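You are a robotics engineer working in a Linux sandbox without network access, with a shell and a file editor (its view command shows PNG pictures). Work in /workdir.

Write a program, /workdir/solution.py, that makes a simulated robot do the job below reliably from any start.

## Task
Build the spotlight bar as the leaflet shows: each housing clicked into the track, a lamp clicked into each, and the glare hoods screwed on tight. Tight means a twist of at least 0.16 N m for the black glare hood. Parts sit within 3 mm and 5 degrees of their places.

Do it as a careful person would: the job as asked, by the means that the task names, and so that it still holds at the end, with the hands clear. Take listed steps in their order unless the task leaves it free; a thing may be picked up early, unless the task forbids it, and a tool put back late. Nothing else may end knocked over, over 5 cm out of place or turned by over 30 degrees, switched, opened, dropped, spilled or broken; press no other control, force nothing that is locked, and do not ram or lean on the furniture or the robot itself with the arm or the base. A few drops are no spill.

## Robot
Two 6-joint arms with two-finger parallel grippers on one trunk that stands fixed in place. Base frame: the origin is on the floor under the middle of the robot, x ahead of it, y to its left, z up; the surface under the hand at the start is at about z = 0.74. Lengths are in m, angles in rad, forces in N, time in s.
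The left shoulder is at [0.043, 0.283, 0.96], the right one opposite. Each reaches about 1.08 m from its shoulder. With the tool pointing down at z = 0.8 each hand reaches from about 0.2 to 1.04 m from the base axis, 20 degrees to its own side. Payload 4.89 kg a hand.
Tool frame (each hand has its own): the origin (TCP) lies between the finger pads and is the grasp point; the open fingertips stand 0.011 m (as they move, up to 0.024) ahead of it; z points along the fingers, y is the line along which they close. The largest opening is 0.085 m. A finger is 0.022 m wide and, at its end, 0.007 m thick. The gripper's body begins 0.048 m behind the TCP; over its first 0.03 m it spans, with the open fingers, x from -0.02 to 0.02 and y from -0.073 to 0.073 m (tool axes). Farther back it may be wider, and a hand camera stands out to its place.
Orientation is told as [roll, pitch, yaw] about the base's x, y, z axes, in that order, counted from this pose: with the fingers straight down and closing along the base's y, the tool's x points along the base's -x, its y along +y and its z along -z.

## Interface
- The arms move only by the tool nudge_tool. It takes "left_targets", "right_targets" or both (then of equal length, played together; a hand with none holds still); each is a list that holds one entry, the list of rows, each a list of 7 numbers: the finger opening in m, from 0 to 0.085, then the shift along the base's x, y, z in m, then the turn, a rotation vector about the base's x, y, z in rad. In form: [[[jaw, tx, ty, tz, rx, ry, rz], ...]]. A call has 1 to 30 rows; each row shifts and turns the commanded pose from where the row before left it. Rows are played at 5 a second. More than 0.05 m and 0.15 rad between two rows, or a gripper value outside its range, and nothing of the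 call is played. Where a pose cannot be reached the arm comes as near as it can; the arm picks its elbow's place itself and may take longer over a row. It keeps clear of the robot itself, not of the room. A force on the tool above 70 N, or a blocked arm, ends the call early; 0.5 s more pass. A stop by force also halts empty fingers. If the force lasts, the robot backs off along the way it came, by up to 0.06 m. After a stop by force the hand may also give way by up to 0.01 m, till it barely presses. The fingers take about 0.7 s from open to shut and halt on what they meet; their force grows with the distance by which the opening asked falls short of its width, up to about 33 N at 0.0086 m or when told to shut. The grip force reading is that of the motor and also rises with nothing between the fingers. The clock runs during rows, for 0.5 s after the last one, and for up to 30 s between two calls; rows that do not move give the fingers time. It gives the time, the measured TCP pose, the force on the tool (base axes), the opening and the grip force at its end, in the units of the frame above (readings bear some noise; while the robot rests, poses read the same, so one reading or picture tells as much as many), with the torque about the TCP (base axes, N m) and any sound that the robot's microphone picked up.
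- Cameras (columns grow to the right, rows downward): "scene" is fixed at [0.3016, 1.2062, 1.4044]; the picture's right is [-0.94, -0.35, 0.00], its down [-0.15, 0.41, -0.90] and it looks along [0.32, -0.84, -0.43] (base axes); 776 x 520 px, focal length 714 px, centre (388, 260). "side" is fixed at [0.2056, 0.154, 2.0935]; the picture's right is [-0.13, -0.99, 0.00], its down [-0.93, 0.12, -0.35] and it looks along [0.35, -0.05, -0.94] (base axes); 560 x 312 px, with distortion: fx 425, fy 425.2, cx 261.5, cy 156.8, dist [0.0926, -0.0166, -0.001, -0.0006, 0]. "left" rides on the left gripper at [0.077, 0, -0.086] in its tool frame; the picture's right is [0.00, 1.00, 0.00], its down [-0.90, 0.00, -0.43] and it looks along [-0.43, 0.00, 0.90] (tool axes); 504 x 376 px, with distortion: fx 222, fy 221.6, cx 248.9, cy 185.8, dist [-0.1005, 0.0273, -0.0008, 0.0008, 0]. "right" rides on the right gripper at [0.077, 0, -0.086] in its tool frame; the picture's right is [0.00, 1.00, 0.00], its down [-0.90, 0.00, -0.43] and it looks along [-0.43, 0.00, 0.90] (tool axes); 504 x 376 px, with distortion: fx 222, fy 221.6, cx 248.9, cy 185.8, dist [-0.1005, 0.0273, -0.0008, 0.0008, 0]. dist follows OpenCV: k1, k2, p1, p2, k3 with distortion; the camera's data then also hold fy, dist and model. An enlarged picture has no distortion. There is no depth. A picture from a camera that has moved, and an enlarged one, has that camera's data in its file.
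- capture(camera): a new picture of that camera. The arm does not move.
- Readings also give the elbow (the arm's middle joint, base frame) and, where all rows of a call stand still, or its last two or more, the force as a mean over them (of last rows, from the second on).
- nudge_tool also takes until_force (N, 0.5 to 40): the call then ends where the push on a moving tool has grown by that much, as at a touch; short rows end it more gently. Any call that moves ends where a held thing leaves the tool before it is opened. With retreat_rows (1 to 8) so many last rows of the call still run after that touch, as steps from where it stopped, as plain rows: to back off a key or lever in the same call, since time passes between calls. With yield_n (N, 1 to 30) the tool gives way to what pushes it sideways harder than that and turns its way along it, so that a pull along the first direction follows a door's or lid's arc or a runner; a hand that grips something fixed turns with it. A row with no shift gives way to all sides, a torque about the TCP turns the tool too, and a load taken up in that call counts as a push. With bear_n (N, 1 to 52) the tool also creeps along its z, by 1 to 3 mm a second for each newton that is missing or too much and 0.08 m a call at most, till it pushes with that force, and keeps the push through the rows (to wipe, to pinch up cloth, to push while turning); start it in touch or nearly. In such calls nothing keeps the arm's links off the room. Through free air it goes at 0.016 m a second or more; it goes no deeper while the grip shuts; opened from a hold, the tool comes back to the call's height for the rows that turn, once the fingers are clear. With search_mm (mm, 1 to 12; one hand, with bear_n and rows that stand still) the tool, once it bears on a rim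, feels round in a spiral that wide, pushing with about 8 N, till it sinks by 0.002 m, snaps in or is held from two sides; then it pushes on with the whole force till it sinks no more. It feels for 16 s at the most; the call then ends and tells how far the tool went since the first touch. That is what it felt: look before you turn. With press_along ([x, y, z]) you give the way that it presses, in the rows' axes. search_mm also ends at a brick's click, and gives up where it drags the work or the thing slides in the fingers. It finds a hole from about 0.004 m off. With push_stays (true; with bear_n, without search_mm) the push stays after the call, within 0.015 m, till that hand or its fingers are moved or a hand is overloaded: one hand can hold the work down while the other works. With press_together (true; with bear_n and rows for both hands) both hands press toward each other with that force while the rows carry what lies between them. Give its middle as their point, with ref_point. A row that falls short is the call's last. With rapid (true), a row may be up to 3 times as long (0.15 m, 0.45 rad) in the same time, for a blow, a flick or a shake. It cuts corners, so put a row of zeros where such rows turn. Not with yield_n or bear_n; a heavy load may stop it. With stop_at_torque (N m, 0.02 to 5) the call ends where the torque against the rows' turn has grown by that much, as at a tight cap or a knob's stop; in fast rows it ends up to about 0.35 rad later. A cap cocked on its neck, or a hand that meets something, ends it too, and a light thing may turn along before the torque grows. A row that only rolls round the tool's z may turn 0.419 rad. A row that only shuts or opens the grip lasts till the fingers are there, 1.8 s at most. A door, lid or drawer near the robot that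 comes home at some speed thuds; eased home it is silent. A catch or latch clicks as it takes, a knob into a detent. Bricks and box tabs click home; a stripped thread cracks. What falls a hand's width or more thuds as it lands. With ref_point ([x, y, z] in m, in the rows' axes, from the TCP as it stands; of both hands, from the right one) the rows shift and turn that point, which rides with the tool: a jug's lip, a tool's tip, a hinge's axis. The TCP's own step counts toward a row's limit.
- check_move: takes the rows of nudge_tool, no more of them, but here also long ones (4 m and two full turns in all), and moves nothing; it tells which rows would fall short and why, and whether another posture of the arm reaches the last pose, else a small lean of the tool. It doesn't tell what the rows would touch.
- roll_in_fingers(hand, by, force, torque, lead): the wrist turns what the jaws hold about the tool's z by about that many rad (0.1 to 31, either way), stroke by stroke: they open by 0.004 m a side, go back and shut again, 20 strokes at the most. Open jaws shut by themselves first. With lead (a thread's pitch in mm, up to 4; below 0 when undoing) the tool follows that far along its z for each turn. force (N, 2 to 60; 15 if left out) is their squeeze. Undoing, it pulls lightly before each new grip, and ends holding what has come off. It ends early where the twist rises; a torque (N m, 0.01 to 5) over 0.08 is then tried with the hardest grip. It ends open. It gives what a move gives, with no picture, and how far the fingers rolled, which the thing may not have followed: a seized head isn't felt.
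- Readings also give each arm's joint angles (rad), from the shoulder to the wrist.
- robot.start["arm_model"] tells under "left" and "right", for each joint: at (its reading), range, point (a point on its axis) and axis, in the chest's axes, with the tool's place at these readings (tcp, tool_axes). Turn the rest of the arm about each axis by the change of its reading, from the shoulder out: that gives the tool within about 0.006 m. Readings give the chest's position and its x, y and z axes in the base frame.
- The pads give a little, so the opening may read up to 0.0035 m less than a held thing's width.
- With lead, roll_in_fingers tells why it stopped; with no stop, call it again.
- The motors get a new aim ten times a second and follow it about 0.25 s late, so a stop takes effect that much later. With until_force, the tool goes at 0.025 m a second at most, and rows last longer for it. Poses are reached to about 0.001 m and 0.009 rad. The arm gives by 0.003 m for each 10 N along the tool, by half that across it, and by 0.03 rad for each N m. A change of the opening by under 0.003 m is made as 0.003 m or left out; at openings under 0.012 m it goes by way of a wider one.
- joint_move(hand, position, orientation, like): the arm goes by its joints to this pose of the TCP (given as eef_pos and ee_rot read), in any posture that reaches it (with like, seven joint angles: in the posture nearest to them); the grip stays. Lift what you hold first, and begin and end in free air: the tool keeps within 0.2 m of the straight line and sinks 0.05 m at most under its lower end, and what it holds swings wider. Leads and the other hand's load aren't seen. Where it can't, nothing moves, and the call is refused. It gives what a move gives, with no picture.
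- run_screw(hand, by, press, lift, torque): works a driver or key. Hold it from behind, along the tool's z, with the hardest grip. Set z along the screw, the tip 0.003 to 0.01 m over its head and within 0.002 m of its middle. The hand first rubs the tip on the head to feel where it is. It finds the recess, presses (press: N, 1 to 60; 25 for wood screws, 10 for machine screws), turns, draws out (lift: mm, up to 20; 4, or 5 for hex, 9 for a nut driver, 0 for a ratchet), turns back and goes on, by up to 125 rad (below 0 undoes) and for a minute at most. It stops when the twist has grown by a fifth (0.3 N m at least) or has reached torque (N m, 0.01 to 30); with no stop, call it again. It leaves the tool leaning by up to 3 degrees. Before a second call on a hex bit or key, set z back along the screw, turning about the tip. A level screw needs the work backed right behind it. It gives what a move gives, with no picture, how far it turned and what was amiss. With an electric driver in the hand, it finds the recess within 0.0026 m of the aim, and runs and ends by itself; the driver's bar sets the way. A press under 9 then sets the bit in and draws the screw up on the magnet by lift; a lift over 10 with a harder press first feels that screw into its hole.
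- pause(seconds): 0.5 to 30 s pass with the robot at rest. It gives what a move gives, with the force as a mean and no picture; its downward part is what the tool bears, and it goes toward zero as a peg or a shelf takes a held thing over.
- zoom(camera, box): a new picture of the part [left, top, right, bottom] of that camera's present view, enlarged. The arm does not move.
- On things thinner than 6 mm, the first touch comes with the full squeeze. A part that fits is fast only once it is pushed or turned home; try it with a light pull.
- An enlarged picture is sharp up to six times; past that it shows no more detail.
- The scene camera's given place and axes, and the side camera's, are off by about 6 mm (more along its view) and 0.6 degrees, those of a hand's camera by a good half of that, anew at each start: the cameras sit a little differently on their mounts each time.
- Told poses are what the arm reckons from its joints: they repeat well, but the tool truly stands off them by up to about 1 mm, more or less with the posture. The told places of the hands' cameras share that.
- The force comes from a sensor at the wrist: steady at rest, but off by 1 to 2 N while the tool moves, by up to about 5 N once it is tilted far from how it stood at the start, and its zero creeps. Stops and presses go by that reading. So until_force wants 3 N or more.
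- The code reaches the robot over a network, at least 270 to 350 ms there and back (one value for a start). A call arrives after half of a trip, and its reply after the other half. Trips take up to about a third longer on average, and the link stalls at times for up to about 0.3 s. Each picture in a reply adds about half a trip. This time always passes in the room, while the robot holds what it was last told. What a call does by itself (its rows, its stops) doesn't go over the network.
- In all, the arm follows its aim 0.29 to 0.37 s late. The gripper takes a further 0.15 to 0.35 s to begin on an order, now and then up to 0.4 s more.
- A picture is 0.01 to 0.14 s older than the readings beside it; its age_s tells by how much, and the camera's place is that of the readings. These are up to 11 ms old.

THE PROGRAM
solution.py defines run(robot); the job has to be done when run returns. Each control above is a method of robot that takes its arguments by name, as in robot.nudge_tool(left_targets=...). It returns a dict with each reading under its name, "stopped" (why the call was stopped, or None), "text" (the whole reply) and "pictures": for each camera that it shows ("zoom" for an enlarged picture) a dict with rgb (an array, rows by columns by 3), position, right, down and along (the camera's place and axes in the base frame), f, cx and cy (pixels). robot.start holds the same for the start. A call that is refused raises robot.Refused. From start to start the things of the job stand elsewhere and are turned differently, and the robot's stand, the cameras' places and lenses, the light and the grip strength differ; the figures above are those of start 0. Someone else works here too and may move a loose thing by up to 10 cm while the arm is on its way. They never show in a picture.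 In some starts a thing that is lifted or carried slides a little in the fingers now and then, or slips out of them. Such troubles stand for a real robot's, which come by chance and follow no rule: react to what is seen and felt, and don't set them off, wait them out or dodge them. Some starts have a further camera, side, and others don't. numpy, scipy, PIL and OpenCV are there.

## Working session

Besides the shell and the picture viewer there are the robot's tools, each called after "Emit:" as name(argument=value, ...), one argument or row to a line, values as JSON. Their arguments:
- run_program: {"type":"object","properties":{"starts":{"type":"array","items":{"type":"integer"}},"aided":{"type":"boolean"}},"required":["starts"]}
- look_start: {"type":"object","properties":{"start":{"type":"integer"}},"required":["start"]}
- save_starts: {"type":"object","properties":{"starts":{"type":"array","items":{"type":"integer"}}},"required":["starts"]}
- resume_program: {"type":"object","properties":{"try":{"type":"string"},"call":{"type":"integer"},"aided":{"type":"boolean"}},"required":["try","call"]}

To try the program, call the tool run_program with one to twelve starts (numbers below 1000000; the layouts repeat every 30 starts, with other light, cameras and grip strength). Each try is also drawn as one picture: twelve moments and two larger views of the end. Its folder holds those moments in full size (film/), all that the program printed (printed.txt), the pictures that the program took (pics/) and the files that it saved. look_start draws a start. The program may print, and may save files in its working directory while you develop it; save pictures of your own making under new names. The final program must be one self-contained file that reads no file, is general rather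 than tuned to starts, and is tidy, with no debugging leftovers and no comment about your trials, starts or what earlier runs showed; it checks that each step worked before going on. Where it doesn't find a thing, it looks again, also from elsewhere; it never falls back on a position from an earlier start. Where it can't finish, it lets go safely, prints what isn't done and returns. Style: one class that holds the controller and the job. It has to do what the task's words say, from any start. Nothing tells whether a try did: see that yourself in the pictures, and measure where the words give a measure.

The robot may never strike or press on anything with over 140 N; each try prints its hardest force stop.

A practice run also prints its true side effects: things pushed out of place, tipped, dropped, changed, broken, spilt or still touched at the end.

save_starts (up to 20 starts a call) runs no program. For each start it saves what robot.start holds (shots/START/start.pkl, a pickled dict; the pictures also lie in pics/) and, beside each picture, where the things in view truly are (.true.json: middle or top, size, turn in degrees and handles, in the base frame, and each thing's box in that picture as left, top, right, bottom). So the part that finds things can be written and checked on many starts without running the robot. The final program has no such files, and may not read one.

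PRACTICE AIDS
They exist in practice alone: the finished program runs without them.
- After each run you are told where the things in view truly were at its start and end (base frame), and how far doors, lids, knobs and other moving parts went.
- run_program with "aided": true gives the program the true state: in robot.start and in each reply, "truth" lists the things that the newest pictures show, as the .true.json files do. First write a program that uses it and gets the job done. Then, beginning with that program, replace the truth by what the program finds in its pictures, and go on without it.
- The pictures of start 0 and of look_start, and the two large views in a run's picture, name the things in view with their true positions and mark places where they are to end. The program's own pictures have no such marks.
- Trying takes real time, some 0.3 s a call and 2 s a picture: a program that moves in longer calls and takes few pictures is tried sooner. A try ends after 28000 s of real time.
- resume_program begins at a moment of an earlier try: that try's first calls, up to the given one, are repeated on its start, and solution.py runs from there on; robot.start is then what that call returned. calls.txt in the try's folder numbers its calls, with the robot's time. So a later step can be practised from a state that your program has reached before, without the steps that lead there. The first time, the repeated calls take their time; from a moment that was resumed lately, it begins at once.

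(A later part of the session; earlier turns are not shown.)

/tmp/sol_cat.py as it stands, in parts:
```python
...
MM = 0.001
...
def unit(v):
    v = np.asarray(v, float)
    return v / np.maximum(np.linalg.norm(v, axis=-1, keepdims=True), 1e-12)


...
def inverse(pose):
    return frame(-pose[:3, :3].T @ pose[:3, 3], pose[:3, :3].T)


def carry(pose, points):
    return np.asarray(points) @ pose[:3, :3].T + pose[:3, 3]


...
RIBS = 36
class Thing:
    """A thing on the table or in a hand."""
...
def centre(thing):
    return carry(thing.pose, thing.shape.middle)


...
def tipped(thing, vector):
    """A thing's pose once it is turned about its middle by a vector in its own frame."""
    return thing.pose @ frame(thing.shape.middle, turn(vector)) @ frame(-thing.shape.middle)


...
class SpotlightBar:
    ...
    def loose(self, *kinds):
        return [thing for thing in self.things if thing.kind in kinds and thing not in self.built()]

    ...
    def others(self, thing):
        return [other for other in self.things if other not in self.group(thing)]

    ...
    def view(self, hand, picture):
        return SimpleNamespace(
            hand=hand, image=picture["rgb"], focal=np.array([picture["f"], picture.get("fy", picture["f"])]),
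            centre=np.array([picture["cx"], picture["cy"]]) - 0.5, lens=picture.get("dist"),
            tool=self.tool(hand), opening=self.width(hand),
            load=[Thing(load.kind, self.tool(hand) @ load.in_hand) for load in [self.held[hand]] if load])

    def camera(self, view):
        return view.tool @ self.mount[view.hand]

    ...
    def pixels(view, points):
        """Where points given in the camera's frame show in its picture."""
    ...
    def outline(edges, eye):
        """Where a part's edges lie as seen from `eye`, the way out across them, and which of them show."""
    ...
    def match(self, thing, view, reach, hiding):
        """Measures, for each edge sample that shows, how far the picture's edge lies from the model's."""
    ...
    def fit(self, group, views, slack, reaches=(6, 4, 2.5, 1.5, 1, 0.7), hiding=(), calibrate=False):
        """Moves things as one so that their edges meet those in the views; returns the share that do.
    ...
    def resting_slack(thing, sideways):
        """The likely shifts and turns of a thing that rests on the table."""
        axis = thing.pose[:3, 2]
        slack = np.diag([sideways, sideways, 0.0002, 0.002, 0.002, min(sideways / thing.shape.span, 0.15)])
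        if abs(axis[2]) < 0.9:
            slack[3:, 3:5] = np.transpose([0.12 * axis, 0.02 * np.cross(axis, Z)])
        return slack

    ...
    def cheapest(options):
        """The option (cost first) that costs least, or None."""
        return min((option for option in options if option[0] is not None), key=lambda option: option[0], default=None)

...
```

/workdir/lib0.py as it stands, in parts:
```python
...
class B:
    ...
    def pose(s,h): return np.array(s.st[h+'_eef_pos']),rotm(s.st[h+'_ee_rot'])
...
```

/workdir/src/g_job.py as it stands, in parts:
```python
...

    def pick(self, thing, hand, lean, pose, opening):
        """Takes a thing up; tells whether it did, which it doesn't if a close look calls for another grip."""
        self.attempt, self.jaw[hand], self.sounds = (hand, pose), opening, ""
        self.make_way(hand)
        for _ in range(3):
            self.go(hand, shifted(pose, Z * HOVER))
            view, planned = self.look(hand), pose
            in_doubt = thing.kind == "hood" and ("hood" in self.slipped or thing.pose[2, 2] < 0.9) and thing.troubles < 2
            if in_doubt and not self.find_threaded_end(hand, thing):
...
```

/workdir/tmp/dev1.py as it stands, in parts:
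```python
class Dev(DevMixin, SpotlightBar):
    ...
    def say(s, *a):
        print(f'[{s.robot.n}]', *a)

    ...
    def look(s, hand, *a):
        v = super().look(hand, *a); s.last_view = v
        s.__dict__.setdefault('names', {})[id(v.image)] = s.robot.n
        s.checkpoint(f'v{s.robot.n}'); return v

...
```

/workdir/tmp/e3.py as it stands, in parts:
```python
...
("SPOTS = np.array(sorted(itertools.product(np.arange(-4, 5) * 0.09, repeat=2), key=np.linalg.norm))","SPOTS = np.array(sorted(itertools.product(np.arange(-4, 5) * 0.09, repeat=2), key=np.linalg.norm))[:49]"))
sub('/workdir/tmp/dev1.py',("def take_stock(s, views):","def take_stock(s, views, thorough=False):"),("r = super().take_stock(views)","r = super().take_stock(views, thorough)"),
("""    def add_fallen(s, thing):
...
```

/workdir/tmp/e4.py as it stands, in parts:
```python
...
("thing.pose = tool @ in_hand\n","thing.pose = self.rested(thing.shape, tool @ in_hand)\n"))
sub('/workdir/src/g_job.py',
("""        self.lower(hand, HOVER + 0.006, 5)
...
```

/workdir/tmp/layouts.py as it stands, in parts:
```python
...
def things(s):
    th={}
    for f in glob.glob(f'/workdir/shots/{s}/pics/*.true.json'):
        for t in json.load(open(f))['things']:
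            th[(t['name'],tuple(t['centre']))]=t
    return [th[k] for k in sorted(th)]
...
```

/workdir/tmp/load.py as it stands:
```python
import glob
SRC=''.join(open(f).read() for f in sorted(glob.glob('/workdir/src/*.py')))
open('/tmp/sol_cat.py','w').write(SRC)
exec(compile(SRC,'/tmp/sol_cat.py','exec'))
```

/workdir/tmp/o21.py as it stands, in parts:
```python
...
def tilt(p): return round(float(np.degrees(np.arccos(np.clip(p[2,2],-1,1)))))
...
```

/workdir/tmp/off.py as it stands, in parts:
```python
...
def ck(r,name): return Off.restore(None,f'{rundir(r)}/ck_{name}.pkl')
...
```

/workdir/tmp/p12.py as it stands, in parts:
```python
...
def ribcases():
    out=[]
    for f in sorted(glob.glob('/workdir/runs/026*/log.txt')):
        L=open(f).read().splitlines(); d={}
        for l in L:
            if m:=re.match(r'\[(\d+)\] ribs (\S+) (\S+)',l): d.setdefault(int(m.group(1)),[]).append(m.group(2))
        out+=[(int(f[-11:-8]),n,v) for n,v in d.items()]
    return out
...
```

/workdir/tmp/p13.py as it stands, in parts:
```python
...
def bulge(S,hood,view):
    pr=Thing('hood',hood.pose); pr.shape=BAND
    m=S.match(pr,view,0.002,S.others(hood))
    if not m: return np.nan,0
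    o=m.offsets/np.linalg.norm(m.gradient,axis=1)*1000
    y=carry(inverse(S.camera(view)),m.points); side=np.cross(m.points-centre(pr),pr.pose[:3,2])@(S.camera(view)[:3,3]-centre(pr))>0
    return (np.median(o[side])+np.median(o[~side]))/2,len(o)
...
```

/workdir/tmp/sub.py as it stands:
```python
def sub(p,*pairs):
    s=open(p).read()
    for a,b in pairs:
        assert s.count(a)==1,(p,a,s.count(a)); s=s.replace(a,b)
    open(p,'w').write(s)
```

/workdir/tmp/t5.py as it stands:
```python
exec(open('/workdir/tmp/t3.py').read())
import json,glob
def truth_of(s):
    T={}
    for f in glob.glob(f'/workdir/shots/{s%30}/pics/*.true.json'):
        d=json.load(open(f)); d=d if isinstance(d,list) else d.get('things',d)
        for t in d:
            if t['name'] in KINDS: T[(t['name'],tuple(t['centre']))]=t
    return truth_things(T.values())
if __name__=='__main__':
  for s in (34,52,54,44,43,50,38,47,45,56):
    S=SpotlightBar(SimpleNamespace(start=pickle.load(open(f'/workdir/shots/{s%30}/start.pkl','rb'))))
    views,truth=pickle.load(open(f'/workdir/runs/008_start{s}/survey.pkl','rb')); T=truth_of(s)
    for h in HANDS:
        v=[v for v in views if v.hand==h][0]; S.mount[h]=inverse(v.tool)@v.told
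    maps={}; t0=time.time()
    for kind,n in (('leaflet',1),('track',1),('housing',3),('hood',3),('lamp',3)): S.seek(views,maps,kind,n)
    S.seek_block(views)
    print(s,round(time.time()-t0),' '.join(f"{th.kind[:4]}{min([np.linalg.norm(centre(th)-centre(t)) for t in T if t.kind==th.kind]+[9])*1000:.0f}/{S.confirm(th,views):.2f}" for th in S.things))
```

```bash
cd /workdir; cat tmp/p13.py; echo ------; cat tmp/p12.py; echo -----; cat tmp/dev1.py; echo ------; cat tmp/fl.py; echo -----; cat tmp/sab.py
```

```text
exec(open('/workdir/tmp/p12.py').read().split("if __name__")[0])
BAND=SimpleNamespace(**{**vars(PARTS['hood']),'edges':np.vstack(barrel_edges((24,9),(24,19),10,-1,GREEN))})
def bulge(S,hood,view):
    pr=Thing('hood',hood.pose); pr.shape=BAND
    m=S.match(pr,view,0.002,S.others(hood))
    if not m: return np.nan,0
    o=m.offsets/np.linalg.norm(m.gradient,axis=1)*1000
    y=carry(inverse(S.camera(view)),m.points); side=np.cross(m.points-centre(pr),pr.pose[:3,2])@(S.camera(view)[:3,3]-centre(pr))>0
    return (np.median(o[side])+np.median(o[~side]))/2,len(o)
ims=[]
import warnings; warnings.simplefilter('ignore')
for r,n,vals in ribcases():
    S=ck(r,f'v{n}'); v=S.last_view
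    cam=S.camera(v); 
    th=min(S.loose('hood'),key=lambda t:np.linalg.norm(S.pixels(v,carry(inverse(cam),centre(t)))-(252,188)))
    sh=S.fit([th],[v],S.resting_slack(th,0.006),(8,5,3,2,1),S.others(th))
    up=th.pose[2,:3]; a=bulge(S,th,v); keep=th.pose
    th.pose=tipped(th,up*np.pi if abs(up[2])<0.3 else np.pi*X); b=bulge(S,th,v); th.pose=keep
    print(r,n,'tilt',tilt(keep),f'{sh:.2f}',' '.join(vals),f'| {a[0]:.2f} {b[0]:.2f} d={a[0]-b[0]:.2f}',a[1],b[1])
------
exec(open('/workdir/tmp/fl.py').read())
def ribcases():
    out=[]
    for f in sorted(glob.glob('/workdir/runs/026*/log.txt')):
        L=open(f).read().splitlines(); d={}
        for l in L:
            if m:=re.match(r'\[(\d+)\] ribs (\S+) (\S+)',l): d.setdefault(int(m.group(1)),[]).append(m.group(2))
        out+=[(int(f[-11:-8]),n,v) for n,v in d.items()]
    return out
if __name__=='__main__':
  ims=[]
  for r,n,vals in ribcases()[int(sys.argv[1]):int(sys.argv[2])]:
    S=ck(r,f'v{n}'); v=S.last_view
    im=(255*(v.image/255.)**0.55).astype(np.uint8); h,w=im.shape[:2]
    im=cv2.resize(im[h//2-130:h//2+130,w//2-130:w//2+130],(260,260),interpolation=cv2.INTER_AREA)
    cv2.putText(im,f'{r} {n}',(3,14),0,0.5,(255,0,0),1); cv2.putText(im,' '.join(vals),(3,254),0,0.5,(255,0,0),1); ims.append(im)
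  print(len(ribcases()),v.image.shape); show(ims,6)
-----


class Dev(DevMixin, SpotlightBar):
    SNAP = False

    def say(s, *a):
        print(f'[{s.robot.n}]', *a)

    def sight(s, thing, view):
        s.shares = []; r = super().sight(thing, view); s.say('sight', thing.kind, s.shares, centre(thing), round(np.degrees(np.arccos(np.clip(thing.pose[2, 2], -1, 1)))))
        return r

    def take_stock(s, views, thorough=False):
        s.views = views; s.checkpoint(f's{s.robot.n}'); s.views = None
        r = super().take_stock(views, thorough)
        s.say('stock', r, 'table', round(s.table, 4), ' '.join(f'{t.kind[:4]}{np.round(centre(t), 3).tolist()}' for t in s.things))
        pickle.dump([(t.kind, t.pose) for t in s.things], open(f'things_{s.robot.n}.pkl', 'wb'))
        return r

    def accept(s, shares, needed):
        s.offered = shares; super().accept(shares, needed); s.offered = None

    def add(s, thing):
        super().add(thing)
        if s.calibrated: s.say('fallen', thing.kind, centre(thing), 'tilt', round(np.degrees(np.arccos(np.clip(thing.pose[2, 2], -1, 1)))), thing in s.built(), thing in s.fast, round(s.offered[thing], 2), 'any' * hasattr(thing, 'agree'))

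    def ribs(s, hood, view):
        r = super().ribs(hood, view); s.say('ribs', round(200 * r, 2), round(s.share, 2)); return r

    def calibrate(s, hand):
        r = super().calibrate(hand); s.say('calibrate', hand, r, s.table); return r

    def look(s, hand, *a):
        v = super().look(hand, *a); s.last_view = v
        s.__dict__.setdefault('names', {})[id(v.image)] = s.robot.n
        s.checkpoint(f'v{s.robot.n}'); return v

    def sight_bar(s, view, sideways):
        p = s.track.pose
        try: super().sight_bar(view, sideways)
        finally:
            d = inverse(p) @ s.track.pose
            s.say('bar', np.round(d[:3, 3] * 1000, 1), round(turn_vector(d[:3, :3])[2], 4), 'share', round(s.share, 2))
            if s.SNAP: s.snap(view, s.built(), 'bar')

    def fit(s, *a, **k):
        s.share = super().fit(*a, **k); s.shares = getattr(s, 'shares', [])[-17:] + [round(float(s.share), 2)]; return s.share

    def agreement(s, thing, views):
        r = super().agreement(thing, views); thing.agree = round(float(r), 2)
        if thing in s.built(): s.say('sits', thing.kind, round(r, 2))
        return r

    def measure_load(s, hand, view, hiding=()):
        th = s.held[hand]; p = th.in_hand; s.shares = []
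        try: super().measure_load(hand, view, hiding)
        finally:
            d = inverse(p) @ th.in_hand
            s.say('load', th.kind, np.round(d[:3, 3] * 1000, 1), np.round(turn_vector(d[:3, :3]), 3), s.shares)
            if s.SNAP:
                pr = Thing(th.kind, view.tool @ th.in_hand); pr.in_hand, pr.shape = th.in_hand, HELD_SHAPES[th.kind]
                s.snap(view, [pr], 'load')

    def pick(s, thing, hand, lean, pose, opening):
        s.say('PICK', thing.kind, hand, round(lean, 2), pose[:3, 3], round(opening, 3)); return super().pick(thing, hand, lean, pose, opening)

    def best_push(s, thing):
        r = super().best_push(thing); s.say('PUSH FREE', thing.kind, centre(thing), r and (r[0], r[2])); return r

    def set_down(s, hand, seats):
        s.say('SET DOWN'); return super().set_down(hand, seats)

    def height_left(s, hand, seat):
        h = super().height_left(hand, seat)
        if getattr(s, 'said', None) != s.robot.n: s.say('left', round(h * 1000, 1), s.force(hand)); s.said = s.robot.n
        return h

    def press_home(s, hand):
        n = s.robot.n; r = super().press_home(hand); s.say('press', r, s.robot.n - n, s.force(hand)); return r

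    def push_in(s, seat):
        s.say('PUSH IN', seat); return super().push_in(seat)

    def tighten(s, seat):
        s.say('TIGHTEN', seat); s.total = 0; return super().tighten(seat)

    def roll(s, hand, axis, angle, sink=0.0, **k):
        a = s.tool(hand); r = super().roll(hand, axis, angle, sink, **k)
        if angle > 0:
            s.total += wrap(turn_vector(a[:3, :3] @ s.tool(hand)[:3, :3].T)[2] - angle / 2) + angle / 2
            s.say('roll', round(angle, 2), 'total', round(s.total, 2), 'twist', round(s.twist(hand, axis), 3), s.force(hand))
        return r

    def next_step(s):
        s.checkpoint(s.robot.n)
        return super().next_step()

    def get_clear(s):
        return super().get_clear()

    def note_trouble(s, t):
        s.say('RECOVER'); super().note_trouble(t); s.checkpoint(f'{s.robot.n}_r')


def run(robot):
    import io, contextlib
    buf = io.StringIO(); t0 = time.time()
    S = Dev(Tap(robot))
    try:
        with contextlib.redirect_stdout(buf): S.work()
    finally:
        open('log.txt', 'w').write(buf.getvalue())
        L = buf.getvalue().splitlines()
        print('fast', len(S.fast), 'calls', S.robot.n, 'real', round(time.time() - t0), '|', ' | '.join(l.replace('Looking again, since ', '') for l in L if not l.startswith('[') or 'PUSH' in l or 'DOWN' in l))
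------
exec(open('/workdir/tmp/off.py').read())
def end_truth(S):
    T={}
    for L in S.truths:
        for t in L:
            if t['name'] in KINDS: T[(t['name'],tuple(np.round(t['centre'],2)))]=t
    return list(T.values())
def tilt(p): return round(float(np.degrees(np.arccos(np.clip(p[2,2],-1,1)))))
def cmp(T,th):
    L=[t for t in T if KINDS[t['name']]==th.kind]
    if not L: return f'{np.round(centre(th),3)} tilt {tilt(th.pose)}'
    t=min(L,key=lambda t:np.linalg.norm(np.array(t['centre'])-centre(th)))
    return f"d={np.round((centre(th)-t['centre'])*1000).astype(int).tolist()} tilt {tilt(th.pose)}/{t['tilt']}"
-----


class Sab(Dev):
    """drops parts on purpose"""
    def pick(s, thing, *a):
        s.fuse = None
        r = super().pick(thing, *a)
        if r and s.quota[thing.kind] > 0 and s.rng.random() < 0.75:
            s.fuse = s.rng.choice(FUSES)
        return r

    def next_step(s):
        return len(s.fast) < UPTO and super().next_step()

    def note_trouble(s, t):
        super().note_trouble(t); s.tr = getattr(s, 'tr', []) + [str(t)]
        if 'slipped' not in str(t) and s.tr[-3:] == [str(t)] * 3: raise SystemError('loop')

    def play(s, hand, steps, **o):
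        th = s.held[hand]
        if th and getattr(s, 'fuse', None) is not None:
            s.fuse -= 1
            if s.fuse < 0:
                s.fuse = None; s.quota[th.kind] -= 1
                if 'bear_n' not in o: super().play(hand, steps[:s.rng.integers(len(steps) // 8, int(len(steps) * LATE) + 1) + 1], **o)
                print('DROP', th.kind, s.robot.n, (s.tool(hand) @ th.in_hand)[:3, 3].round(3))
                j = s.jaw[hand]; z = [0.0] * 6
                s.note(s.robot.nudge_tool(**{hand + '_targets': [[[2 * th.shape.radius + 0.004] + z] * 4]}))
                s.note(s.robot.nudge_tool(**{hand + '_targets': [[[2 * th.shape.radius + 0.004, 0, 0, 0.02, 0, 0, 0]] * 2]}))
                s.jaw[hand] = 2 * th.shape.radius + 0.012
                return super().play(hand, np.zeros((1, 6)))
        return super().play(hand, steps, **o)


def run(robot):
    import io, contextlib
    buf = io.StringIO(); t0 = time.time()
    S = Sab(Tap(robot)); S.rng = np.random.default_rng(int(robot.start['pictures']['left']['rgb'].sum())); S.quota = dict(QUOTA)
    try:
        with contextlib.redirect_stdout(buf), contextlib.suppress(SystemError): S.work()
    finally:
        open('log.txt', 'w').write(buf.getvalue())
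        L = buf.getvalue().splitlines()
        print('fast', len(S.fast), 'calls', S.robot.n, 'real', round(time.time() - t0), '|', ' | '.join(l.replace('Looking again, since ', '').replace(' has slipped out of the fingers', '!') for l in L if not l.startswith('[') or 'PUSH' in l or 'DOWN' in l or 'fallen' in l))


QUOTA = {'housing': 0, 'lamp': 0, 'hood': 2}; UPTO = 10; FUSES = [0, 0, 0, 1]; LATE = 0.85
```

```bash
cd /workdir; cat tmp/off.py; cat > tmp/p14.py <<'EOF'
exec(open('/workdir/tmp/p13.py').read().split("ims=[]")[0])
import warnings; warnings.simplefilter('ignore')
def ribs(self, hood, view, lo, hi):
        to_camera = inverse(self.camera(view)) @ hood.pose
        eye = inverse(to_camera)[:3, 3]
        angles = np.arctan2(eye[1], eye[0]) + np.linspace(-0.9, 0.9, 180)
        ring = hood.shape.radius * np.c_[np.cos(angles), np.sin(angles), 0 * angles]
        grid = self.pixels(view, carry(to_camera, ring + np.linspace(lo, hi, 21)[:, None, None] * Z))
        shades = cv2.remap(np.log(view.image.mean(2) + 5), *np.float32(grid).transpose(2, 0, 1), cv2.INTER_LINEAR).mean(0)
        shades = np.clip(shades - ndimage.median_filter(shades, 35), -0.05, 0.05)
        return 200*abs(np.mean(shades * np.hanning(180) * np.exp(1j * RIBS * angles)))
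for r,n,vals in ribcases():
    S=ck(r,f'v{n}'); view=S.last_view
    cam=S.camera(view); 
    hood=min(S.loose('hood'),key=lambda t:np.linalg.norm(S.pixels(view,carry(inverse(cam),centre(t)))-(252,188)))
    up = hood.pose[2, :3]
    turns = [up * np.pi / 2 * q for q in range(4)] if abs(up[2]) < 0.3 else [0 * X, np.pi * X]
    out=[]
    for probe in [Thing("hood", tipped(hood, vector)) for vector in turns]:
        share = S.fit([probe], [view], S.resting_slack(probe, 0.006), (8, 5, 3, 2, 1), S.others(hood))
        ob=np.degrees(np.arccos(abs(unit(cam[:3,3]-centre(probe))@probe.pose[:3,2])))
        out.append(f'[{share:.2f} r{ribs(S,probe,view,.009,.016):.2f} b{bulge(S,probe,view)[0]:+.2f} {ob:.0f}]')
    print(r,n,'tilt',tilt(hood.pose),*out)
EOF
python3 tmp/p14.py
```

```text
exec(open('/workdir/tmp/load.py').read()); exec(open('/workdir/tmp/devlib.py').read())
import sys, re, json, glob
class Off(DevMixin,SpotlightBar): pass
def rundir(r):
    return r if os.path.isdir(str(r)) else sorted(glob.glob(f'/workdir/runs/*_start{r}'))[-1]
def ck(r,name): return Off.restore(None,f'{rundir(r)}/ck_{name}.pkl')
def oldview(S,r,n):
    """view n rebuilt from the tap log"""
    d=rundir(r); L=open(d+'/tap.txt').read().splitlines(); hand=L[n-1].split()[2]
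    l=[l for l in L[:n] if f'nudge_tool {hand}' in l][-1]
    S.now[hand+'_eef_pos'],S.now[hand+'_ee_rot']=[eval(x) for x in re.search(r'-> p(\[.*?\]) r(\[.*?\])',l).groups()]
    S.now[hand+'_width']=float(re.search(r' w([\d.]+)',l).group(1))
    f=picfile(d,n); p=json.load(open(f[:-3]+'json')); p['rgb']=cv2.imread(f)[...,::-1].copy()
    return S.view(hand,p)
def drawm(S,view,things,hiding=None,scale=1):
    im=cv2.resize(view.image,None,fx=scale,fy=scale,interpolation=cv2.INTER_CUBIC)
    for th in things:
        m=S.match(th,view,0.0007,list(things)+list(S.things if hiding is None else hiding))
        if m:
            for p,g in zip((m.places+0.5)*scale-0.5,m.good):
                cv2.circle(im,(int(p[0]*16),int(p[1]*16)),18,(0,255,0) if g else (255,0,0),-1,cv2.LINE_AA,4)
    return im
def crop(S,view,th,im,scale,half=150):
    c=((S.pixels(view,carry(inverse(S.camera(view)),centre(th)))+0.5)*scale).astype(int)
    return cv2.getRectSubPix(im,(2*half,2*half),(float(c[0]),float(c[1])))
def show(ims,cols,path='/workdir/tmp/m.png'):
    h=max(i.shape[0] for i in ims); w=max(i.shape[1] for i in ims); rows=-(-len(ims)//cols)
    out=np.zeros((rows*h,cols*w,3),np.uint8)
    for k,i in enumerate(ims): out[k//cols*h:k//cols*h+i.shape[0],k%cols*w:k%cols*w+i.shape[1]]=i
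    cv2.imwrite(path,out[...,::-1])
def probe(S,view,th):
    pr=Thing(th.kind,view.tool@th.in_hand); pr.in_hand,pr.shape=th.in_hand,HELD_SHAPES[th.kind]; return pr
372 210 tilt 0 [0.96 r1.37 b+nan 23] [0.92 r0.05 b+nan 22]
372 240 tilt 0 [0.87 r0.11 b+nan 23] [0.94 r1.54 b+nan 23]
372 243 tilt 0 [0.95 r1.18 b+nan 23] [0.95 r0.08 b+nan 23]
372 299 tilt 180 [1.00 r0.05 b+nan 5] [1.00 r0.16 b+nan 5]
372 310 tilt 90 [1.00 r2.87 b+nan 81] [0.56 r0.02 b+nan 89] [0.76 r0.05 b+nan 81] [0.53 r0.06 b+nan 89]
375 216 tilt 0 [0.86 r0.21 b+nan 25] [1.00 r1.40 b+nan 25]
375 220 tilt 0 [0.95 r1.34 b+nan 24] [0.88 r0.10 b+nan 24]
375 276 tilt 180 [1.00 r0.06 b+nan 3] [1.00 r0.10 b+nan 3]
375 307 tilt 89 [0.72 r2.68 b+nan 87] [0.66 r0.03 b+nan 90] [0.58 r0.06 b+nan 88] [0.69 r0.31 b+nan 88]
378 200 tilt 0 [0.98 r1.24 b+nan 24] [0.92 r0.02 b+nan 23]
378 255 tilt 0 [0.95 r1.47 b+nan 24] [0.92 r0.01 b+nan 24]
378 330 tilt 0 [0.99 r0.74 b+nan 24] [0.94 r0.17 b+nan 23]
378 333 tilt 180 [0.79 r0.10 b+nan 56] [0.96 r0.32 b+nan 56]
378 345 tilt 90 [0.81 r0.09 b+nan 82] [0.51 r0.02 b+nan 89] [1.00 r1.30 b+nan 82] [0.55 r0.03 b+nan 88]
378 349 tilt 91 [0.99 r0.65 b+nan 81] [0.62 r0.12 b+nan 90] [0.73 r0.03 b+nan 80] [0.61 r0.09 b+nan 87]
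381 180 tilt 0 [0.90 r1.30 b+nan 24] [0.94 r0.05 b+nan 24]
381 209 tilt 0 [0.89 r0.12 b+nan 24] [0.98 r2.08 b+nan 24]
381 212 tilt 0 [0.96 r1.64 b+nan 24] [0.90 r0.41 b+nan 24]
381 265 tilt 0 [0.95 r1.19 b+nan 24] [0.89 r0.21 b+nan 24]
381 319 tilt 180 [1.00 r0.85 b+nan 3] [1.00 r0.20 b+nan 3]
381 330 tilt 90 [0.81 r2.88 b+nan 86] [0.57 r0.10 b+nan 89] [0.59 r0.03 b+nan 86] [0.53 r0.14 b+nan 89]
383 177 tilt 0 [0.04 r0.16 b+nan 24] [0.04 r0.07 b+nan 24]
383 199 tilt 0 [0.96 r1.08 b+nan 23] [0.90 r0.09 b+nan 23]
383 251 tilt 0 [0.94 r1.27 b+nan 24] [0.92 r0.35 b+nan 23]
383 281 tilt 0 [0.96 r1.58 b+nan 23] [0.96 r0.19 b+nan 23]
383 335 tilt 89 [0.86 r0.14 b+nan 82] [0.49 r0.23 b+nan 89] [0.80 r0.41 b+nan 84] [0.53 r0.28 b+nan 89]
383 465 tilt 0 [0.83 r0.09 b+nan 24] [0.99 r1.79 b+nan 24]
383 469 tilt 180 [1.00 r0.13 b+nan 4] [1.00 r0.34 b+nan 4]
385 240 tilt 0 [0.95 r1.26 b+nan 24] [0.92 r0.04 b+nan 24]
385 301 tilt 0 [0.98 r1.37 b+nan 24] [0.93 r0.08 b+nan 24]
385 376 tilt 0 [0.96 r0.93 b+nan 24] [0.90 r0.27 b+nan 24]
387 172 tilt 0 [0.95 r0.72 b+nan 24] [0.95 r0.18 b+nan 24]
387 200 tilt 0 [0.96 r1.72 b+nan 24] [0.94 r0.19 b+nan 24]
387 257 tilt 0 [0.94 r0.38 b+nan 24] [0.82 r0.07 b+nan 24]
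387 260 tilt 89 [1.00 r2.88 b+nan 82] [0.59 r0.01 b+nan 89] [0.64 r0.05 b+nan 86] [0.59 r0.13 b+nan 90]
387 320 tilt 180 [0.75 r0.05 b+nan 57] [0.92 r1.41 b+nan 57]
389 227 tilt 0 [0.96 r0.77 b+nan 24] [0.90 r0.13 b+nan 24]
389 298 tilt 0 [0.80 r0.34 b+nan 24] [0.80 r0.43 b+nan 23]
```

```bash
cd /workdir; sed -i 's/for probe in \[Thing/S.things.remove(hood)\n    for probe in [Thing/' tmp/p14.py; python3 tmp/p14.py
```

```text
372 210 tilt 0 [0.96 r1.37 b+0.44 23] [0.92 r0.05 b-0.13 22]
372 240 tilt 0 [0.87 r0.11 b+0.37 23] [0.94 r1.54 b+0.50 23]
372 243 tilt 0 [0.95 r1.18 b+0.47 23] [0.95 r0.08 b+0.08 23]
372 299 tilt 180 [1.00 r0.05 b+nan 5] [1.00 r0.16 b+nan 5]
372 310 tilt 90 [1.00 r2.87 b+0.64 81] [0.56 r0.02 b+1.25 89] [0.76 r0.05 b-0.00 81] [0.53 r0.06 b+1.33 89]
375 216 tilt 0 [0.86 r0.21 b+0.46 25] [1.00 r1.40 b+0.46 25]
375 220 tilt 0 [0.95 r1.34 b+0.43 24] [0.88 r0.10 b+0.24 24]
375 276 tilt 180 [1.00 r0.06 b+nan 3] [1.00 r0.10 b+nan 3]
375 307 tilt 89 [0.72 r2.68 b+0.66 87] [0.66 r0.03 b+1.44 90] [0.58 r0.06 b+0.18 88] [0.69 r0.31 b+1.44 88]
378 200 tilt 0 [0.98 r1.24 b+0.48 24] [0.92 r0.02 b+0.30 23]
378 255 tilt 0 [0.95 r1.47 b+0.59 24] [0.92 r0.01 b+0.36 24]
378 330 tilt 0 [0.99 r0.74 b+0.49 24] [0.94 r0.17 b+0.23 23]
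378 333 tilt 180 [0.79 r0.10 b-0.05 56] [0.96 r0.32 b+0.63 56]
378 345 tilt 90 [0.81 r0.09 b+0.00 82] [0.51 r0.02 b+1.08 89] [1.00 r1.30 b+0.48 82] [0.55 r0.03 b+1.04 88]
378 349 tilt 91 [0.99 r0.65 b+0.53 81] [0.62 r0.12 b+1.34 90] [0.73 r0.03 b-0.10 80] [0.61 r0.09 b+1.40 87]
381 180 tilt 0 [0.90 r1.30 b+0.31 24] [0.94 r0.05 b+0.04 24]
381 209 tilt 0 [0.89 r0.12 b+0.50 24] [0.98 r2.08 b+0.50 24]
381 212 tilt 0 [0.96 r1.64 b+0.49 24] [0.90 r0.41 b-0.23 24]
381 265 tilt 0 [0.95 r1.19 b+0.55 24] [0.89 r0.21 b+0.37 24]
381 319 tilt 180 [1.00 r0.85 b+nan 3] [1.00 r0.20 b+nan 3]
381 330 tilt 90 [0.81 r2.88 b+0.49 86] [0.57 r0.10 b+1.16 89] [0.59 r0.03 b-0.05 86] [0.53 r0.14 b+1.19 89]
383 177 tilt 0 [0.04 r0.16 b-0.39 24] [0.04 r0.07 b-0.08 24]
383 199 tilt 0 [0.96 r1.08 b+0.54 23] [0.90 r0.09 b+0.31 23]
383 251 tilt 0 [0.94 r1.27 b+0.35 24] [0.92 r0.35 b-0.26 23]
383 281 tilt 0 [0.96 r1.58 b+0.33 23] [0.96 r0.19 b+0.06 23]
383 335 tilt 89 [0.86 r0.14 b+0.06 82] [0.49 r0.23 b+1.12 89] [0.80 r0.41 b+0.56 84] [0.53 r0.28 b+1.12 89]
383 465 tilt 0 [0.83 r0.09 b+0.16 24] [0.99 r1.79 b+0.53 24]
383 469 tilt 180 [1.00 r0.13 b+nan 4] [1.00 r0.34 b+nan 4]
385 240 tilt 0 [0.95 r1.26 b+0.51 24] [0.92 r0.04 b+0.14 24]
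385 301 tilt 0 [0.98 r1.37 b+0.23 24] [0.93 r0.08 b+0.27 24]
385 376 tilt 0 [0.96 r0.93 b+0.30 24] [0.90 r0.27 b+0.20 24]
387 172 tilt 0 [0.95 r0.72 b+0.45 24] [0.95 r0.18 b+0.32 24]
387 200 tilt 0 [0.96 r1.72 b+0.30 24] [0.94 r0.19 b+0.33 24]
387 257 tilt 0 [0.94 r0.38 b+0.29 24] [0.82 r0.07 b-0.33 24]
387 260 tilt 89 [1.00 r2.88 b+0.55 82] [0.59 r0.01 b+1.04 89] [0.64 r0.05 b-0.08 86] [0.59 r0.13 b+1.00 90]
387 320 tilt 180 [0.75 r0.05 b-0.14 57] [0.92 r1.41 b+0.49 57]
389 227 tilt 0 [0.96 r0.77 b+0.57 24] [0.90 r0.13 b+0.32 24]
389 298 tilt 0 [0.80 r0.34 b+0.44 24] [0.80 r0.43 b-0.07 23]
```

```bash
cd /workdir; cat > tmp/p15.py <<'EOF'
exec(open('/workdir/tmp/p14.py').read().split("for r,n,vals")[0])
def step(S,hood,view,others):
    m=S.match(hood,view,0.002,others)
    if not m: return np.nan
    h=carry(inverse(hood.pose),m.points)[:,2]; o=m.offsets/np.linalg.norm(m.gradient,axis=1)/MM
    a,b=(o[abs(h-mid)<0.008] for mid in (0.013,0.035))
    return np.median(a)-np.median(b)
for r,n,vals in ribcases():
    S=ck(r,f'v{n}'); view=S.last_view
    cam=S.camera(view); 
    hood=min(S.loose('hood'),key=lambda t:np.linalg.norm(S.pixels(view,carry(inverse(cam),centre(t)))-(252,188)))
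    up = hood.pose[2, :3]
    turns = [up * np.pi / 2 * q for q in range(4)] if abs(up[2]) < 0.3 else [0 * X, np.pi * X]
    out=[]; S.things.remove(hood)
    for probe in [Thing("hood", tipped(hood, vector)) for vector in turns]:
        share = S.fit([probe], [view], S.resting_slack(probe, 0.006), (8, 5, 3, 2, 1), S.others(hood))
        ob=np.degrees(np.arccos(abs(unit(cam[:3,3]-centre(probe))@probe.pose[:3,2])))
        out.append(f'[{share:.2f} r{ribs(S,probe,view,.009,.016):.2f} s{step(S,probe,view,S.things):+.2f} {ob:.0f}]')
    print(r,n,'tilt',tilt(hood.pose),*out)
EOF
python3 tmp/p15.py
```

```text
372 210 tilt 0 [0.96 r1.37 s-0.07 23] [0.92 r0.05 s-0.65 22]
372 240 tilt 0 [0.87 r0.11 s-0.59 23] [0.94 r1.54 s+0.08 23]
372 243 tilt 0 [0.95 r1.18 s-0.08 23] [0.95 r0.08 s-0.40 23]
372 299 tilt 180 [1.00 r0.05 s+nan 5] [1.00 r0.16 s+nan 5]
372 310 tilt 90 [1.00 r2.87 s+0.15 81] [0.56 r0.02 s-0.02 89] [0.76 r0.05 s-1.06 81] [0.53 r0.06 s+0.28 89]
375 216 tilt 0 [0.86 r0.21 s-0.64 25] [1.00 r1.40 s+0.02 25]
375 220 tilt 0 [0.95 r1.34 s-0.07 24] [0.88 r0.10 s-0.64 24]
375 276 tilt 180 [1.00 r0.06 s+nan 3] [1.00 r0.10 s+nan 3]
375 307 tilt 89 [0.72 r2.68 s+0.00 87] [0.66 r0.03 s+0.15 90] [0.58 r0.06 s-0.92 88] [0.69 r0.31 s+0.30 88]
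378 200 tilt 0 [0.98 r1.24 s+0.04 24] [0.92 r0.02 s-0.66 23]
378 255 tilt 0 [0.95 r1.47 s-0.03 24] [0.92 r0.01 s-0.46 24]
378 330 tilt 0 [0.99 r0.74 s+0.03 24] [0.94 r0.17 s-0.67 23]
378 333 tilt 180 [0.79 r0.10 s-0.99 56] [0.96 r0.32 s+0.06 56]
378 345 tilt 90 [0.81 r0.09 s-0.94 82] [0.51 r0.02 s-0.03 89] [1.00 r1.30 s-0.02 82] [0.55 r0.03 s-0.24 88]
378 349 tilt 91 [0.99 r0.65 s+0.14 81] [0.62 r0.12 s+0.31 90] [0.73 r0.03 s-1.08 80] [0.61 r0.09 s+0.09 87]
381 180 tilt 0 [0.90 r1.30 s-0.33 24] [0.94 r0.05 s-0.21 24]
381 209 tilt 0 [0.89 r0.12 s-0.55 24] [0.98 r2.08 s-0.25 24]
381 212 tilt 0 [0.96 r1.64 s+0.11 24] [0.90 r0.41 s-0.51 24]
381 265 tilt 0 [0.95 r1.19 s-0.08 24] [0.89 r0.21 s-0.61 24]
381 319 tilt 180 [1.00 r0.85 s+nan 3] [1.00 r0.20 s+nan 3]
381 330 tilt 90 [0.81 r2.88 s-0.01 86] [0.57 r0.10 s-0.03 89] [0.59 r0.03 s-0.94 86] [0.53 r0.14 s-0.02 89]
383 177 tilt 0 [0.04 r0.16 s+0.20 24] [0.04 r0.07 s+0.09 24]
383 199 tilt 0 [0.96 r1.08 s-0.04 23] [0.90 r0.09 s-0.68 23]
383 251 tilt 0 [0.94 r1.27 s-0.03 24] [0.92 r0.35 s-0.40 23]
383 281 tilt 0 [0.96 r1.58 s-0.05 23] [0.96 r0.19 s-0.48 23]
383 335 tilt 89 [0.86 r0.14 s-0.94 82] [0.49 r0.23 s+0.04 89] [0.80 r0.41 s+0.08 84] [0.53 r0.28 s-0.03 89]
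383 465 tilt 0 [0.83 r0.09 s-0.92 24] [0.99 r1.79 s+0.02 24]
383 469 tilt 180 [1.00 r0.13 s+nan 4] [1.00 r0.34 s+nan 4]
385 240 tilt 0 [0.95 r1.26 s-0.02 24] [0.92 r0.04 s-0.76 24]
385 301 tilt 0 [0.98 r1.37 s+0.00 24] [0.93 r0.08 s-0.41 24]
385 376 tilt 0 [0.96 r0.93 s-0.11 24] [0.90 r0.27 s-0.60 24]
387 172 tilt 0 [0.95 r0.72 s-0.04 24] [0.95 r0.18 s-0.53 24]
387 200 tilt 0 [0.96 r1.72 s-0.02 24] [0.94 r0.19 s-0.47 24]
387 257 tilt 0 [0.94 r0.38 s-0.13 24] [0.82 r0.07 s-0.91 24]
387 260 tilt 89 [1.00 r2.88 s+0.14 82] [0.59 r0.01 s+0.11 89] [0.64 r0.05 s-0.98 86] [0.59 r0.13 s-0.19 90]
387 320 tilt 180 [0.75 r0.05 s-0.96 57] [0.92 r1.41 s+0.05 57]
389 227 tilt 0 [0.96 r0.77 s-0.00 24] [0.90 r0.13 s-0.75 24]
389 298 tilt 0 [0.80 r0.34 s-0.04 24] [0.80 r0.43 s-0.41 23]
```

```bash
cd /workdir; cat tmp/sub.py; cat > /tmp/e1.py <<'EOF'
exec(open('/workdir/tmp/sub.py').read())
s=open('/workdir/src/g_job.py').read()
a=s.index('    def ribs(self'); b=s.index('    def pick(self')
new='''    def stripes(self, hood, view):
        """How plainly (0 to 1) a view shows the ribs that run round a hood's threaded end."""
        to_camera = inverse(self.camera(view)) @ hood.pose
        eye = inverse(to_camera)[:3, 3]
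        angles = np.arctan2(eye[1], eye[0]) + np.linspace(-0.9, 0.9, 180)
        ring = hood.shape.radius * np.c_[np.cos(angles), np.sin(angles), 0 * angles]
        grid = self.pixels(view, carry(to_camera, ring + np.linspace(0.009, 0.016, 15)[:, None, None] * Z))
        shades = cv2.remap(np.log(view.image.mean(2) + 5), *np.float32(grid).transpose(2, 0, 1), cv2.INTER_LINEAR).mean(0)
        shades = np.clip(shades - ndimage.median_filter(shades, 35), -0.05, 0.05)
        return min(200 * abs(np.mean(shades * np.hanning(180) * np.exp(1j * RIBS * angles))), 1)

    def ribs(self, hood, view, hiding):
        """The evidence that a hood's ribs are where they are due: their stripes and the step in its outline."""
        if not (match := self.match(hood, view, 0.002, hiding)):
            return 0.0
        heights = carry(inverse(hood.pose), match.points)[:, 2]
        offsets = match.offsets / np.linalg.norm(match.gradient, axis=1) / MM
        ribbed, plain = (offsets[np.abs(heights - middle) < 0.008] for middle in (0.013, 0.035))
        if min(len(ribbed), len(plain)) < 4:
            return 0.0
        return self.stripes(hood, view) + min(np.median(ribbed) - np.median(plain), 0)

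    def find_threaded_end(self, hand, hood):
        """Finds out by its ribs which way a hood points; tells whether that is as it was thought."""
        view, others, options = self.look(hand, centre(hood), 0.05), self.others(hood), []
        up = hood.pose[2, :3]
        turns = [up * np.pi / 2 * quarters for quarters in range(4)] if abs(up[2]) < 0.3 else [0 * X, np.pi * X]
        for probe in [Thing("hood", tipped(hood, vector)) for vector in turns]:
            share = self.fit([probe], [view], self.resting_slack(probe, 0.006), (8, 5, 3, 2, 1), others)
            options.append((-2 * share - self.ribs(probe, view, others) - 0.2 * (not options), probe.pose))
        start, hood.pose = hood.pose, self.cheapest(options)[1]
        return start[:3, 2] @ hood.pose[:3, 2] > 0.7

'''
open('/workdir/src/g_job.py','w').write(s[:a]+new+s[b:])
sub('/workdir/tmp/dev1.py',("""    def ribs(s, hood, view):
        r = super().ribs(hood, view); s.say('ribs', round(200 * r, 2), round(s.share, 2)); return r""","""    def ribs(s, hood, view, hiding):
        r = super().ribs(hood, view, hiding); s.say('ribs', round(r, 2), round(s.share, 2)); return r"""))
EOF
python3 /tmp/e1.py
cat > tmp/p16.py <<'EOF'
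exec(open('/workdir/tmp/p12.py').read().split("if __name__")[0])
for r,n,vals in ribcases():
    S=ck(r,f'v{n}'); view=S.last_view
    cam=S.camera(view); 
    hood=min(S.loose('hood'),key=lambda t:np.linalg.norm(S.pixels(view,carry(inverse(cam),centre(t)))-(252,188)))
    S.look=lambda *a: view
    ch=S.cheapest; S.cheapest=lambda o: (print([round(-x[0],2) for x in o],end=' '),ch(o))[1]
    print(r,n,tilt(hood.pose),end=' '); print(S.find_threaded_end(view.hand,hood))
EOF
python3 tmp/p16.py
```

```text
def sub(p,*pairs):
    s=open(p).read()
    for a,b in pairs:
        assert s.count(a)==1,(p,a,s.count(a)); s=s.replace(a,b)
    open(p,'w').write(s)
372 210 0 [np.float64(3.06), np.float64(1.23)] True
372 240 0 [np.float64(1.46), np.float64(2.88)] False
372 243 0 [np.float64(3.02), np.float64(1.58)] True
372 299 180 [np.float64(2.2), np.float64(2.0)] True
372 310 90 [np.float64(3.2), np.float64(1.14), np.float64(0.51), np.float64(1.12)] True
375 216 0 [np.float64(1.48), np.float64(3.0)] False
375 220 0 [np.float64(3.04), np.float64(1.21)] True
375 276 180 [np.float64(2.2), np.float64(2.0)] True
375 307 89 [np.float64(2.65), np.float64(1.35), np.float64(0.29), np.float64(1.67)] True
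378 200 0 [np.float64(3.15), np.float64(1.18)] True
378 255 0 [np.float64(3.08), np.float64(1.39)] True
378 330 0 [np.float64(2.92), np.float64(1.38)] True
378 333 180 [np.float64(0.88), np.float64(2.23)] False
378 345 90 [np.float64(0.95), np.float64(1.02), np.float64(2.98), np.float64(0.89)] False
378 349 91 [np.float64(2.81), np.float64(1.38), np.float64(0.42), np.float64(1.32)] True
381 180 0 [np.float64(2.68), np.float64(1.71)] True
381 209 0 [np.float64(1.56), np.float64(2.7)] False
381 212 0 [np.float64(3.13), np.float64(1.7)] True
381 265 0 [np.float64(3.03), np.float64(1.38)] True
381 319 180 [np.float64(2.2), np.float64(2.0)] True
381 330 90 [np.float64(2.82), np.float64(1.22), np.float64(0.27), np.float64(1.18)] True
383 177 0 [np.float64(0.43), np.float64(0.15)] True
383 199 0 [np.float64(3.09), np.float64(1.23)] True
383 251 0 [np.float64(3.05), np.float64(1.79)] True
383 281 0 [np.float64(3.08), np.float64(1.64)] True
383 335 89 [np.float64(1.11), np.float64(1.27), np.float64(2.03), np.float64(1.3)] False
383 465 0 [np.float64(1.05), np.float64(2.98)] False
383 469 180 [np.float64(2.2), np.float64(2.0)] True
385 240 0 [np.float64(3.09), np.float64(1.11)] True
385 301 0 [np.float64(3.15), np.float64(1.52)] True
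385 376 0 [np.float64(2.95), np.float64(1.48)] True
387 172 0 [np.float64(2.79), np.float64(1.55)] True
387 200 0 [np.float64(3.11), np.float64(1.6)] True
387 257 0 [np.float64(2.33), np.float64(0.81)] True
387 260 89 [np.float64(3.2), np.float64(1.19), np.float64(0.35), np.float64(1.13)] True
387 320 180 [np.float64(0.8), np.float64(2.83)] False
389 227 0 [np.float64(2.9), np.float64(1.18)] True
389 298 0 [np.float64(2.09), np.float64(1.62)] True
```

```bash
cd /workdir; cat tmp/p7.py; cat tmp/mock.py | head -60; cp -r src src_ctx6
```

```text
exec(open('/workdir/tmp/fl.py').read())
# regression: take_stock on the saved surveys
class R(Off):
    def accept(s, shares, needed): s.offered=shares; super().accept(shares,needed)
    def agreement(s,t,v): t.agree=1; return super().agreement(t,v)
    def add(s,t):
        super().add(t); s.log.append(f"{t.kind[:4]}{np.round(centre(t),3).tolist()}t{tilt(t.pose)}={s.offered[t]:.2f}{'g'*hasattr(t,'agree')}" if s.calibrated else f"{t.kind[:3]}{s.offered[t]:.2f}")
files=[f for pat in sys.argv[3:] for f in sorted(glob.glob(f'/workdir/runs/{pat}.pkl'))]
for f in files[int(sys.argv[1])::int(sys.argv[2])]:
    S=R.restore(None,f); S.log=[]; t0=time.time()
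    for k,v in dict(last_seen={},slipped=set(),random=np.random.default_rng(0),sounds='').items(): S.__dict__.setdefault(k,v)
    if not isinstance(S.last_seen,dict): S.last_seen={}
    ok=S.take_stock(S.views,len(S.views)>8)
    try: old=pickle.load(open(f.replace('ck_s','things_'),'rb'))
    except: old=[]
    new=[(t.kind,t.pose) for t in S.things]
    mid=lambda k,p: carry(p,PARTS[k].middle)
    odd=lambda A,B:[f'{k[:4]}{np.round(mid(k,p),3).tolist()}' for k,p in A if k not in('leaflet',) and not any(k==k2 and np.linalg.norm(mid(k,p)-mid(k2,p2))<(0.004 if k!='block' else 0.01) for k2,p2 in B)]
    print(f[14:-4].replace('start','').replace('/ck_',' '),len(S.views),ok,f'{time.time()-t0:.0f}s',*S.log,*(['GONE',*odd(old,new)] if odd(old,new) else []),*(['NEW',*odd(new,old)] if odd(new,old) else []),flush=True)
exec(open('/workdir/tmp/t5.py').read().split("if __name__")[0])
class Mock(SpotlightBar):
    """kinematics only"""
    def setpose(s,h,pose):
        q=s.solve(h,pose,s.joints(h),spare=0.0)
        if q is None: s.log.append('IKFAIL'); return False
        a=np.zeros(7); a[TURNING]=q; s.now[h+'_joint angles']=a; s.now[h+'_eef_pos']=pose[:3,3].copy(); s.now[h+'_ee_rot']=Rotation.from_matrix(pose[:3,:3]@DOWN).as_euler('xyz'); return True
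    def play(s,h,steps,**k):
        s.calls+=1; s.now['stopped']=None
        assert len(steps)<=30
        for st in steps:
            s.rows+=1; p=s.tool(h); assert np.linalg.norm(st[:3])<=0.05 and np.linalg.norm(st[3:])<=(0.419 if abs(st[3])+abs(st[4])==0 else 0.15),st
            if not s.setpose(h,frame(p[:3,3]+st[:3],turn(st[3:])@p[:3,:3])): break
        s.now[h+'_width']=s.jaw[h]+0.011*(s.held[h] is not None or s.jaw[h] in (0.037,))
        return True
    def look(s,h,*a): s.pics+=1; return SimpleNamespace(tool=s.tool(h))
    def confirm(s,*a): return 1.0
    def fit(s,*a,**k): return 1.0
    def check_neighbours(s,v): pass
    def is_holding(s,*a): return True
    def measure_load(s,*a): pass
    def click_home(s,*a): return True
    def lower(s,h,by,f):
        if s.held[h]: by-=0.003
        s.slide(h,shifted(s.tool(h),-Z*by)); return False
    def pick(s,th,h,lean,pose,op):
        s.log.append(f'{th.kind[:3]}:{h[0]}{lean:.1f}{"n" if op<2*th.shape.radius+0.01 else ""}'); return super().pick(th,h,lean,pose,op)
    def set_down(s,*a): s.log.append('DOWN'); return super().set_down(*a)
    def press_home(s,*a): return True
    def find_threaded_end(s,*a): return True
    def roll(s,*a,**k):
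        super().roll(*a,**k)
        for t in s.known('hood'): t.turned=10*(t in s.built())
        return not k
    def draw_tight(s,*a): return True
    def tighten(s,seat):
        p=s.cheapest(s.swing(h,seat) for h in HANDS); s.log.append('[%s%.1f/%.1f]'%(p[2][0],p[1],np.arccos(-p[3][2,2])) if p else '[none]'); super().tighten(seat)
    def travel(s,h,g):
        ok=super().travel(h,g)
        if not ok: s.log.append('NOWAY')
        return ok
LEAF=pickle.load(open('/workdir/tmp/leaf.pkl','rb')) if os.path.exists('/workdir/tmp/leaf.pkl') else {}
def setup(s):
    S=Mock(SimpleNamespace(start=pickle.load(open(f'/workdir/shots/{s}/start.pkl','rb')))); S.calls=S.pics=S.rows=0; S.log=[]
    T=truth_of(s); S.track=next(t for t in T if t.kind=='track'); S.things=T
    if not S.known('leaflet') and s in LEAF: S.things.append(Thing('leaflet',LEAF[s]))
    return S
if __name__=='__main__':
  for s in map(int,sys.argv[1:]):
    S=setup(s); t0=time.time(); n=[len(S.known(k)) for k in ('leaflet','housing','lamp','hood','block')]
    try:
        S.survey()
        for h in HANDS[::-1]:
            p=S.pics; S.calibrate(h); S.log.append(f'cal{S.pics-p}')
        while S.next_step(): assert len(S.log)<60
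        for h in HANDS: S.make_way(h)
        res='ok'
    except Trouble as e: res='TROUBLE '+str(e)
    print(s,n,res,f'{time.time()-t0:.0f}s',S.calls,S.pics,S.rows,' '.join(S.log),flush=True)
```

```bash
cd /workdir; ls runs | tail -40 | tr '\n' ' '; (timeout 550 python3 tmp/p7.py 0 2 '026*/ck_s*' > /tmp/r0.txt 2>&1 & timeout 550 python3 tmp/p7.py 1 2 '026*/ck_s*' > /tmp/r1.txt 2>&1; wait); cat /tmp/r0.txt /tmp/r1.txt | sort
```

```text
020_start136 020_start138 020_start139 020_start147 021_start151 021_start160 021_start173 021_start184 022_start200 022_start205 022_start206 022_start211 022_start217 022_start223 022_start227 022_start231 023_start243 023_start252 023_start259 023_start268 024_start303 024_start305 024_start306 024_start307 025_start334 025_start338 025_start341 025_start343 025_start345 025_start347 025_start349 025_start352 026_start372 026_start375 026_start378 026_start381 026_start383 026_start385 026_start387 026_start389 026_372 s164 8 True 10s hood[0.761, -0.174, 0.868]t0=0.96g
026_372 s18 8 True 19s lea1.00 hou0.98 hou0.90 hou0.88 hoo1.00 hoo1.00 hoo0.96 lam0.90 lam0.89 lam0.84
026_372 s236 8 True 5s hood[0.859, 0.324, 0.763]t0=1.00g
026_372 s39 8 True 2s
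026_375 s18 8 True 16s lea0.96 hou0.99 hou0.93 hou0.89 hoo0.96 hoo0.88 hoo0.74 lam0.84 lam0.83 lam0.83
026_375 s212 8 True 4s hood[0.778, 0.197, 0.762]t0=1.00g
026_375 s303 8 True 36s hood[0.545, -0.123, 0.763]t89=1.00g
026_375 s39 8 True 2s
026_378 s18 8 False 19s lea0.88 hou0.87 hou0.87 hou0.84 hoo0.82 hoo0.71 lam0.85 lam0.81 lam0.79
026_378 s196 8 True 5s hood[0.495, 0.086, 0.763]t0=1.00g
026_378 s285 8 True 3s hood[0.732, 0.028, 0.867]t0=0.95g
026_378 s48 22 True 11s hoo0.66
026_378 s69 22 True 2s
026_381 s176 8 True 11s hood[0.646, 0.063, 0.763]t0=0.96g
026_381 s18 8 True 19s lea1.00 hou0.96 hou0.89 hou0.85 hoo0.96 hoo0.95 hoo0.93 lam0.87 lam0.86 lam0.86
026_381 s205 8 True 4s hood[0.573, 0.214, 0.763]t0=1.00g
026_381 s39 8 True 2s
026_383 s173 8 True 44s hood[0.67, 0.148, 0.764]t89=1.00g
026_383 s18 8 True 18s lea1.00 hou0.93 hou0.89 hou0.86 hoo1.00 hoo0.98 hoo0.97 lam0.91 lam0.86 lam0.83
026_383 s195 8 True 4s hood[0.673, 0.331, 0.763]t0=1.00g
026_383 s277 8 True 4s hood[0.709, 0.317, 0.763]t0=1.00g
026_383 s40 8 True 1s
026_383 s462 8 True 1s
026_385 s107 8 True 6s hous[0.774, 0.222, 0.763]t90=0.95g
026_385 s18 8 True 15s lea1.00 hou0.97 hou0.95 hou0.90 hoo1.00 hoo1.00 hoo1.00 lam0.90 lam0.82 lam0.75
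026_385 s236 8 True 11s hood[0.87, 0.215, 0.763]t0=1.00g
026_385 s331 8 True 6s hood[0.747, -0.033, 0.867]t0=0.96g
026_385 s39 8 True 2s
026_385 s63 8 True 53s hous[0.56, 0.064, 0.765]t73=0.95g
026_387 s168 8 True 4s hood[0.448, 0.101, 0.765]t89=0.99g
026_387 s18 8 True 21s lea1.00 hou0.90 hou0.86 hou0.85 hoo0.81 hoo0.77 hoo0.76 lam0.87 lam0.84 lam0.84
026_387 s197 8 True 4s hood[0.747, -0.051, 0.763]t0=0.89g
026_387 s39 8 True 2s
026_389 s18 8 True 16s lea1.00 hou0.97 hou0.94 hou0.89 hoo1.00 hoo0.98 hoo0.94 lam0.89 lam0.89 lam0.84
026_389 s183 8 True 11s hood[0.668, 0.075, 0.868]t0=1.00g
026_389 s256 8 True 10s hood[0.67, -0.051, 0.868]t0=0.97g
026_389 s39 8 True 2s
026_389 s59 8 True 7s hous[0.339, 0.066, 0.763]t90=0.91g
```

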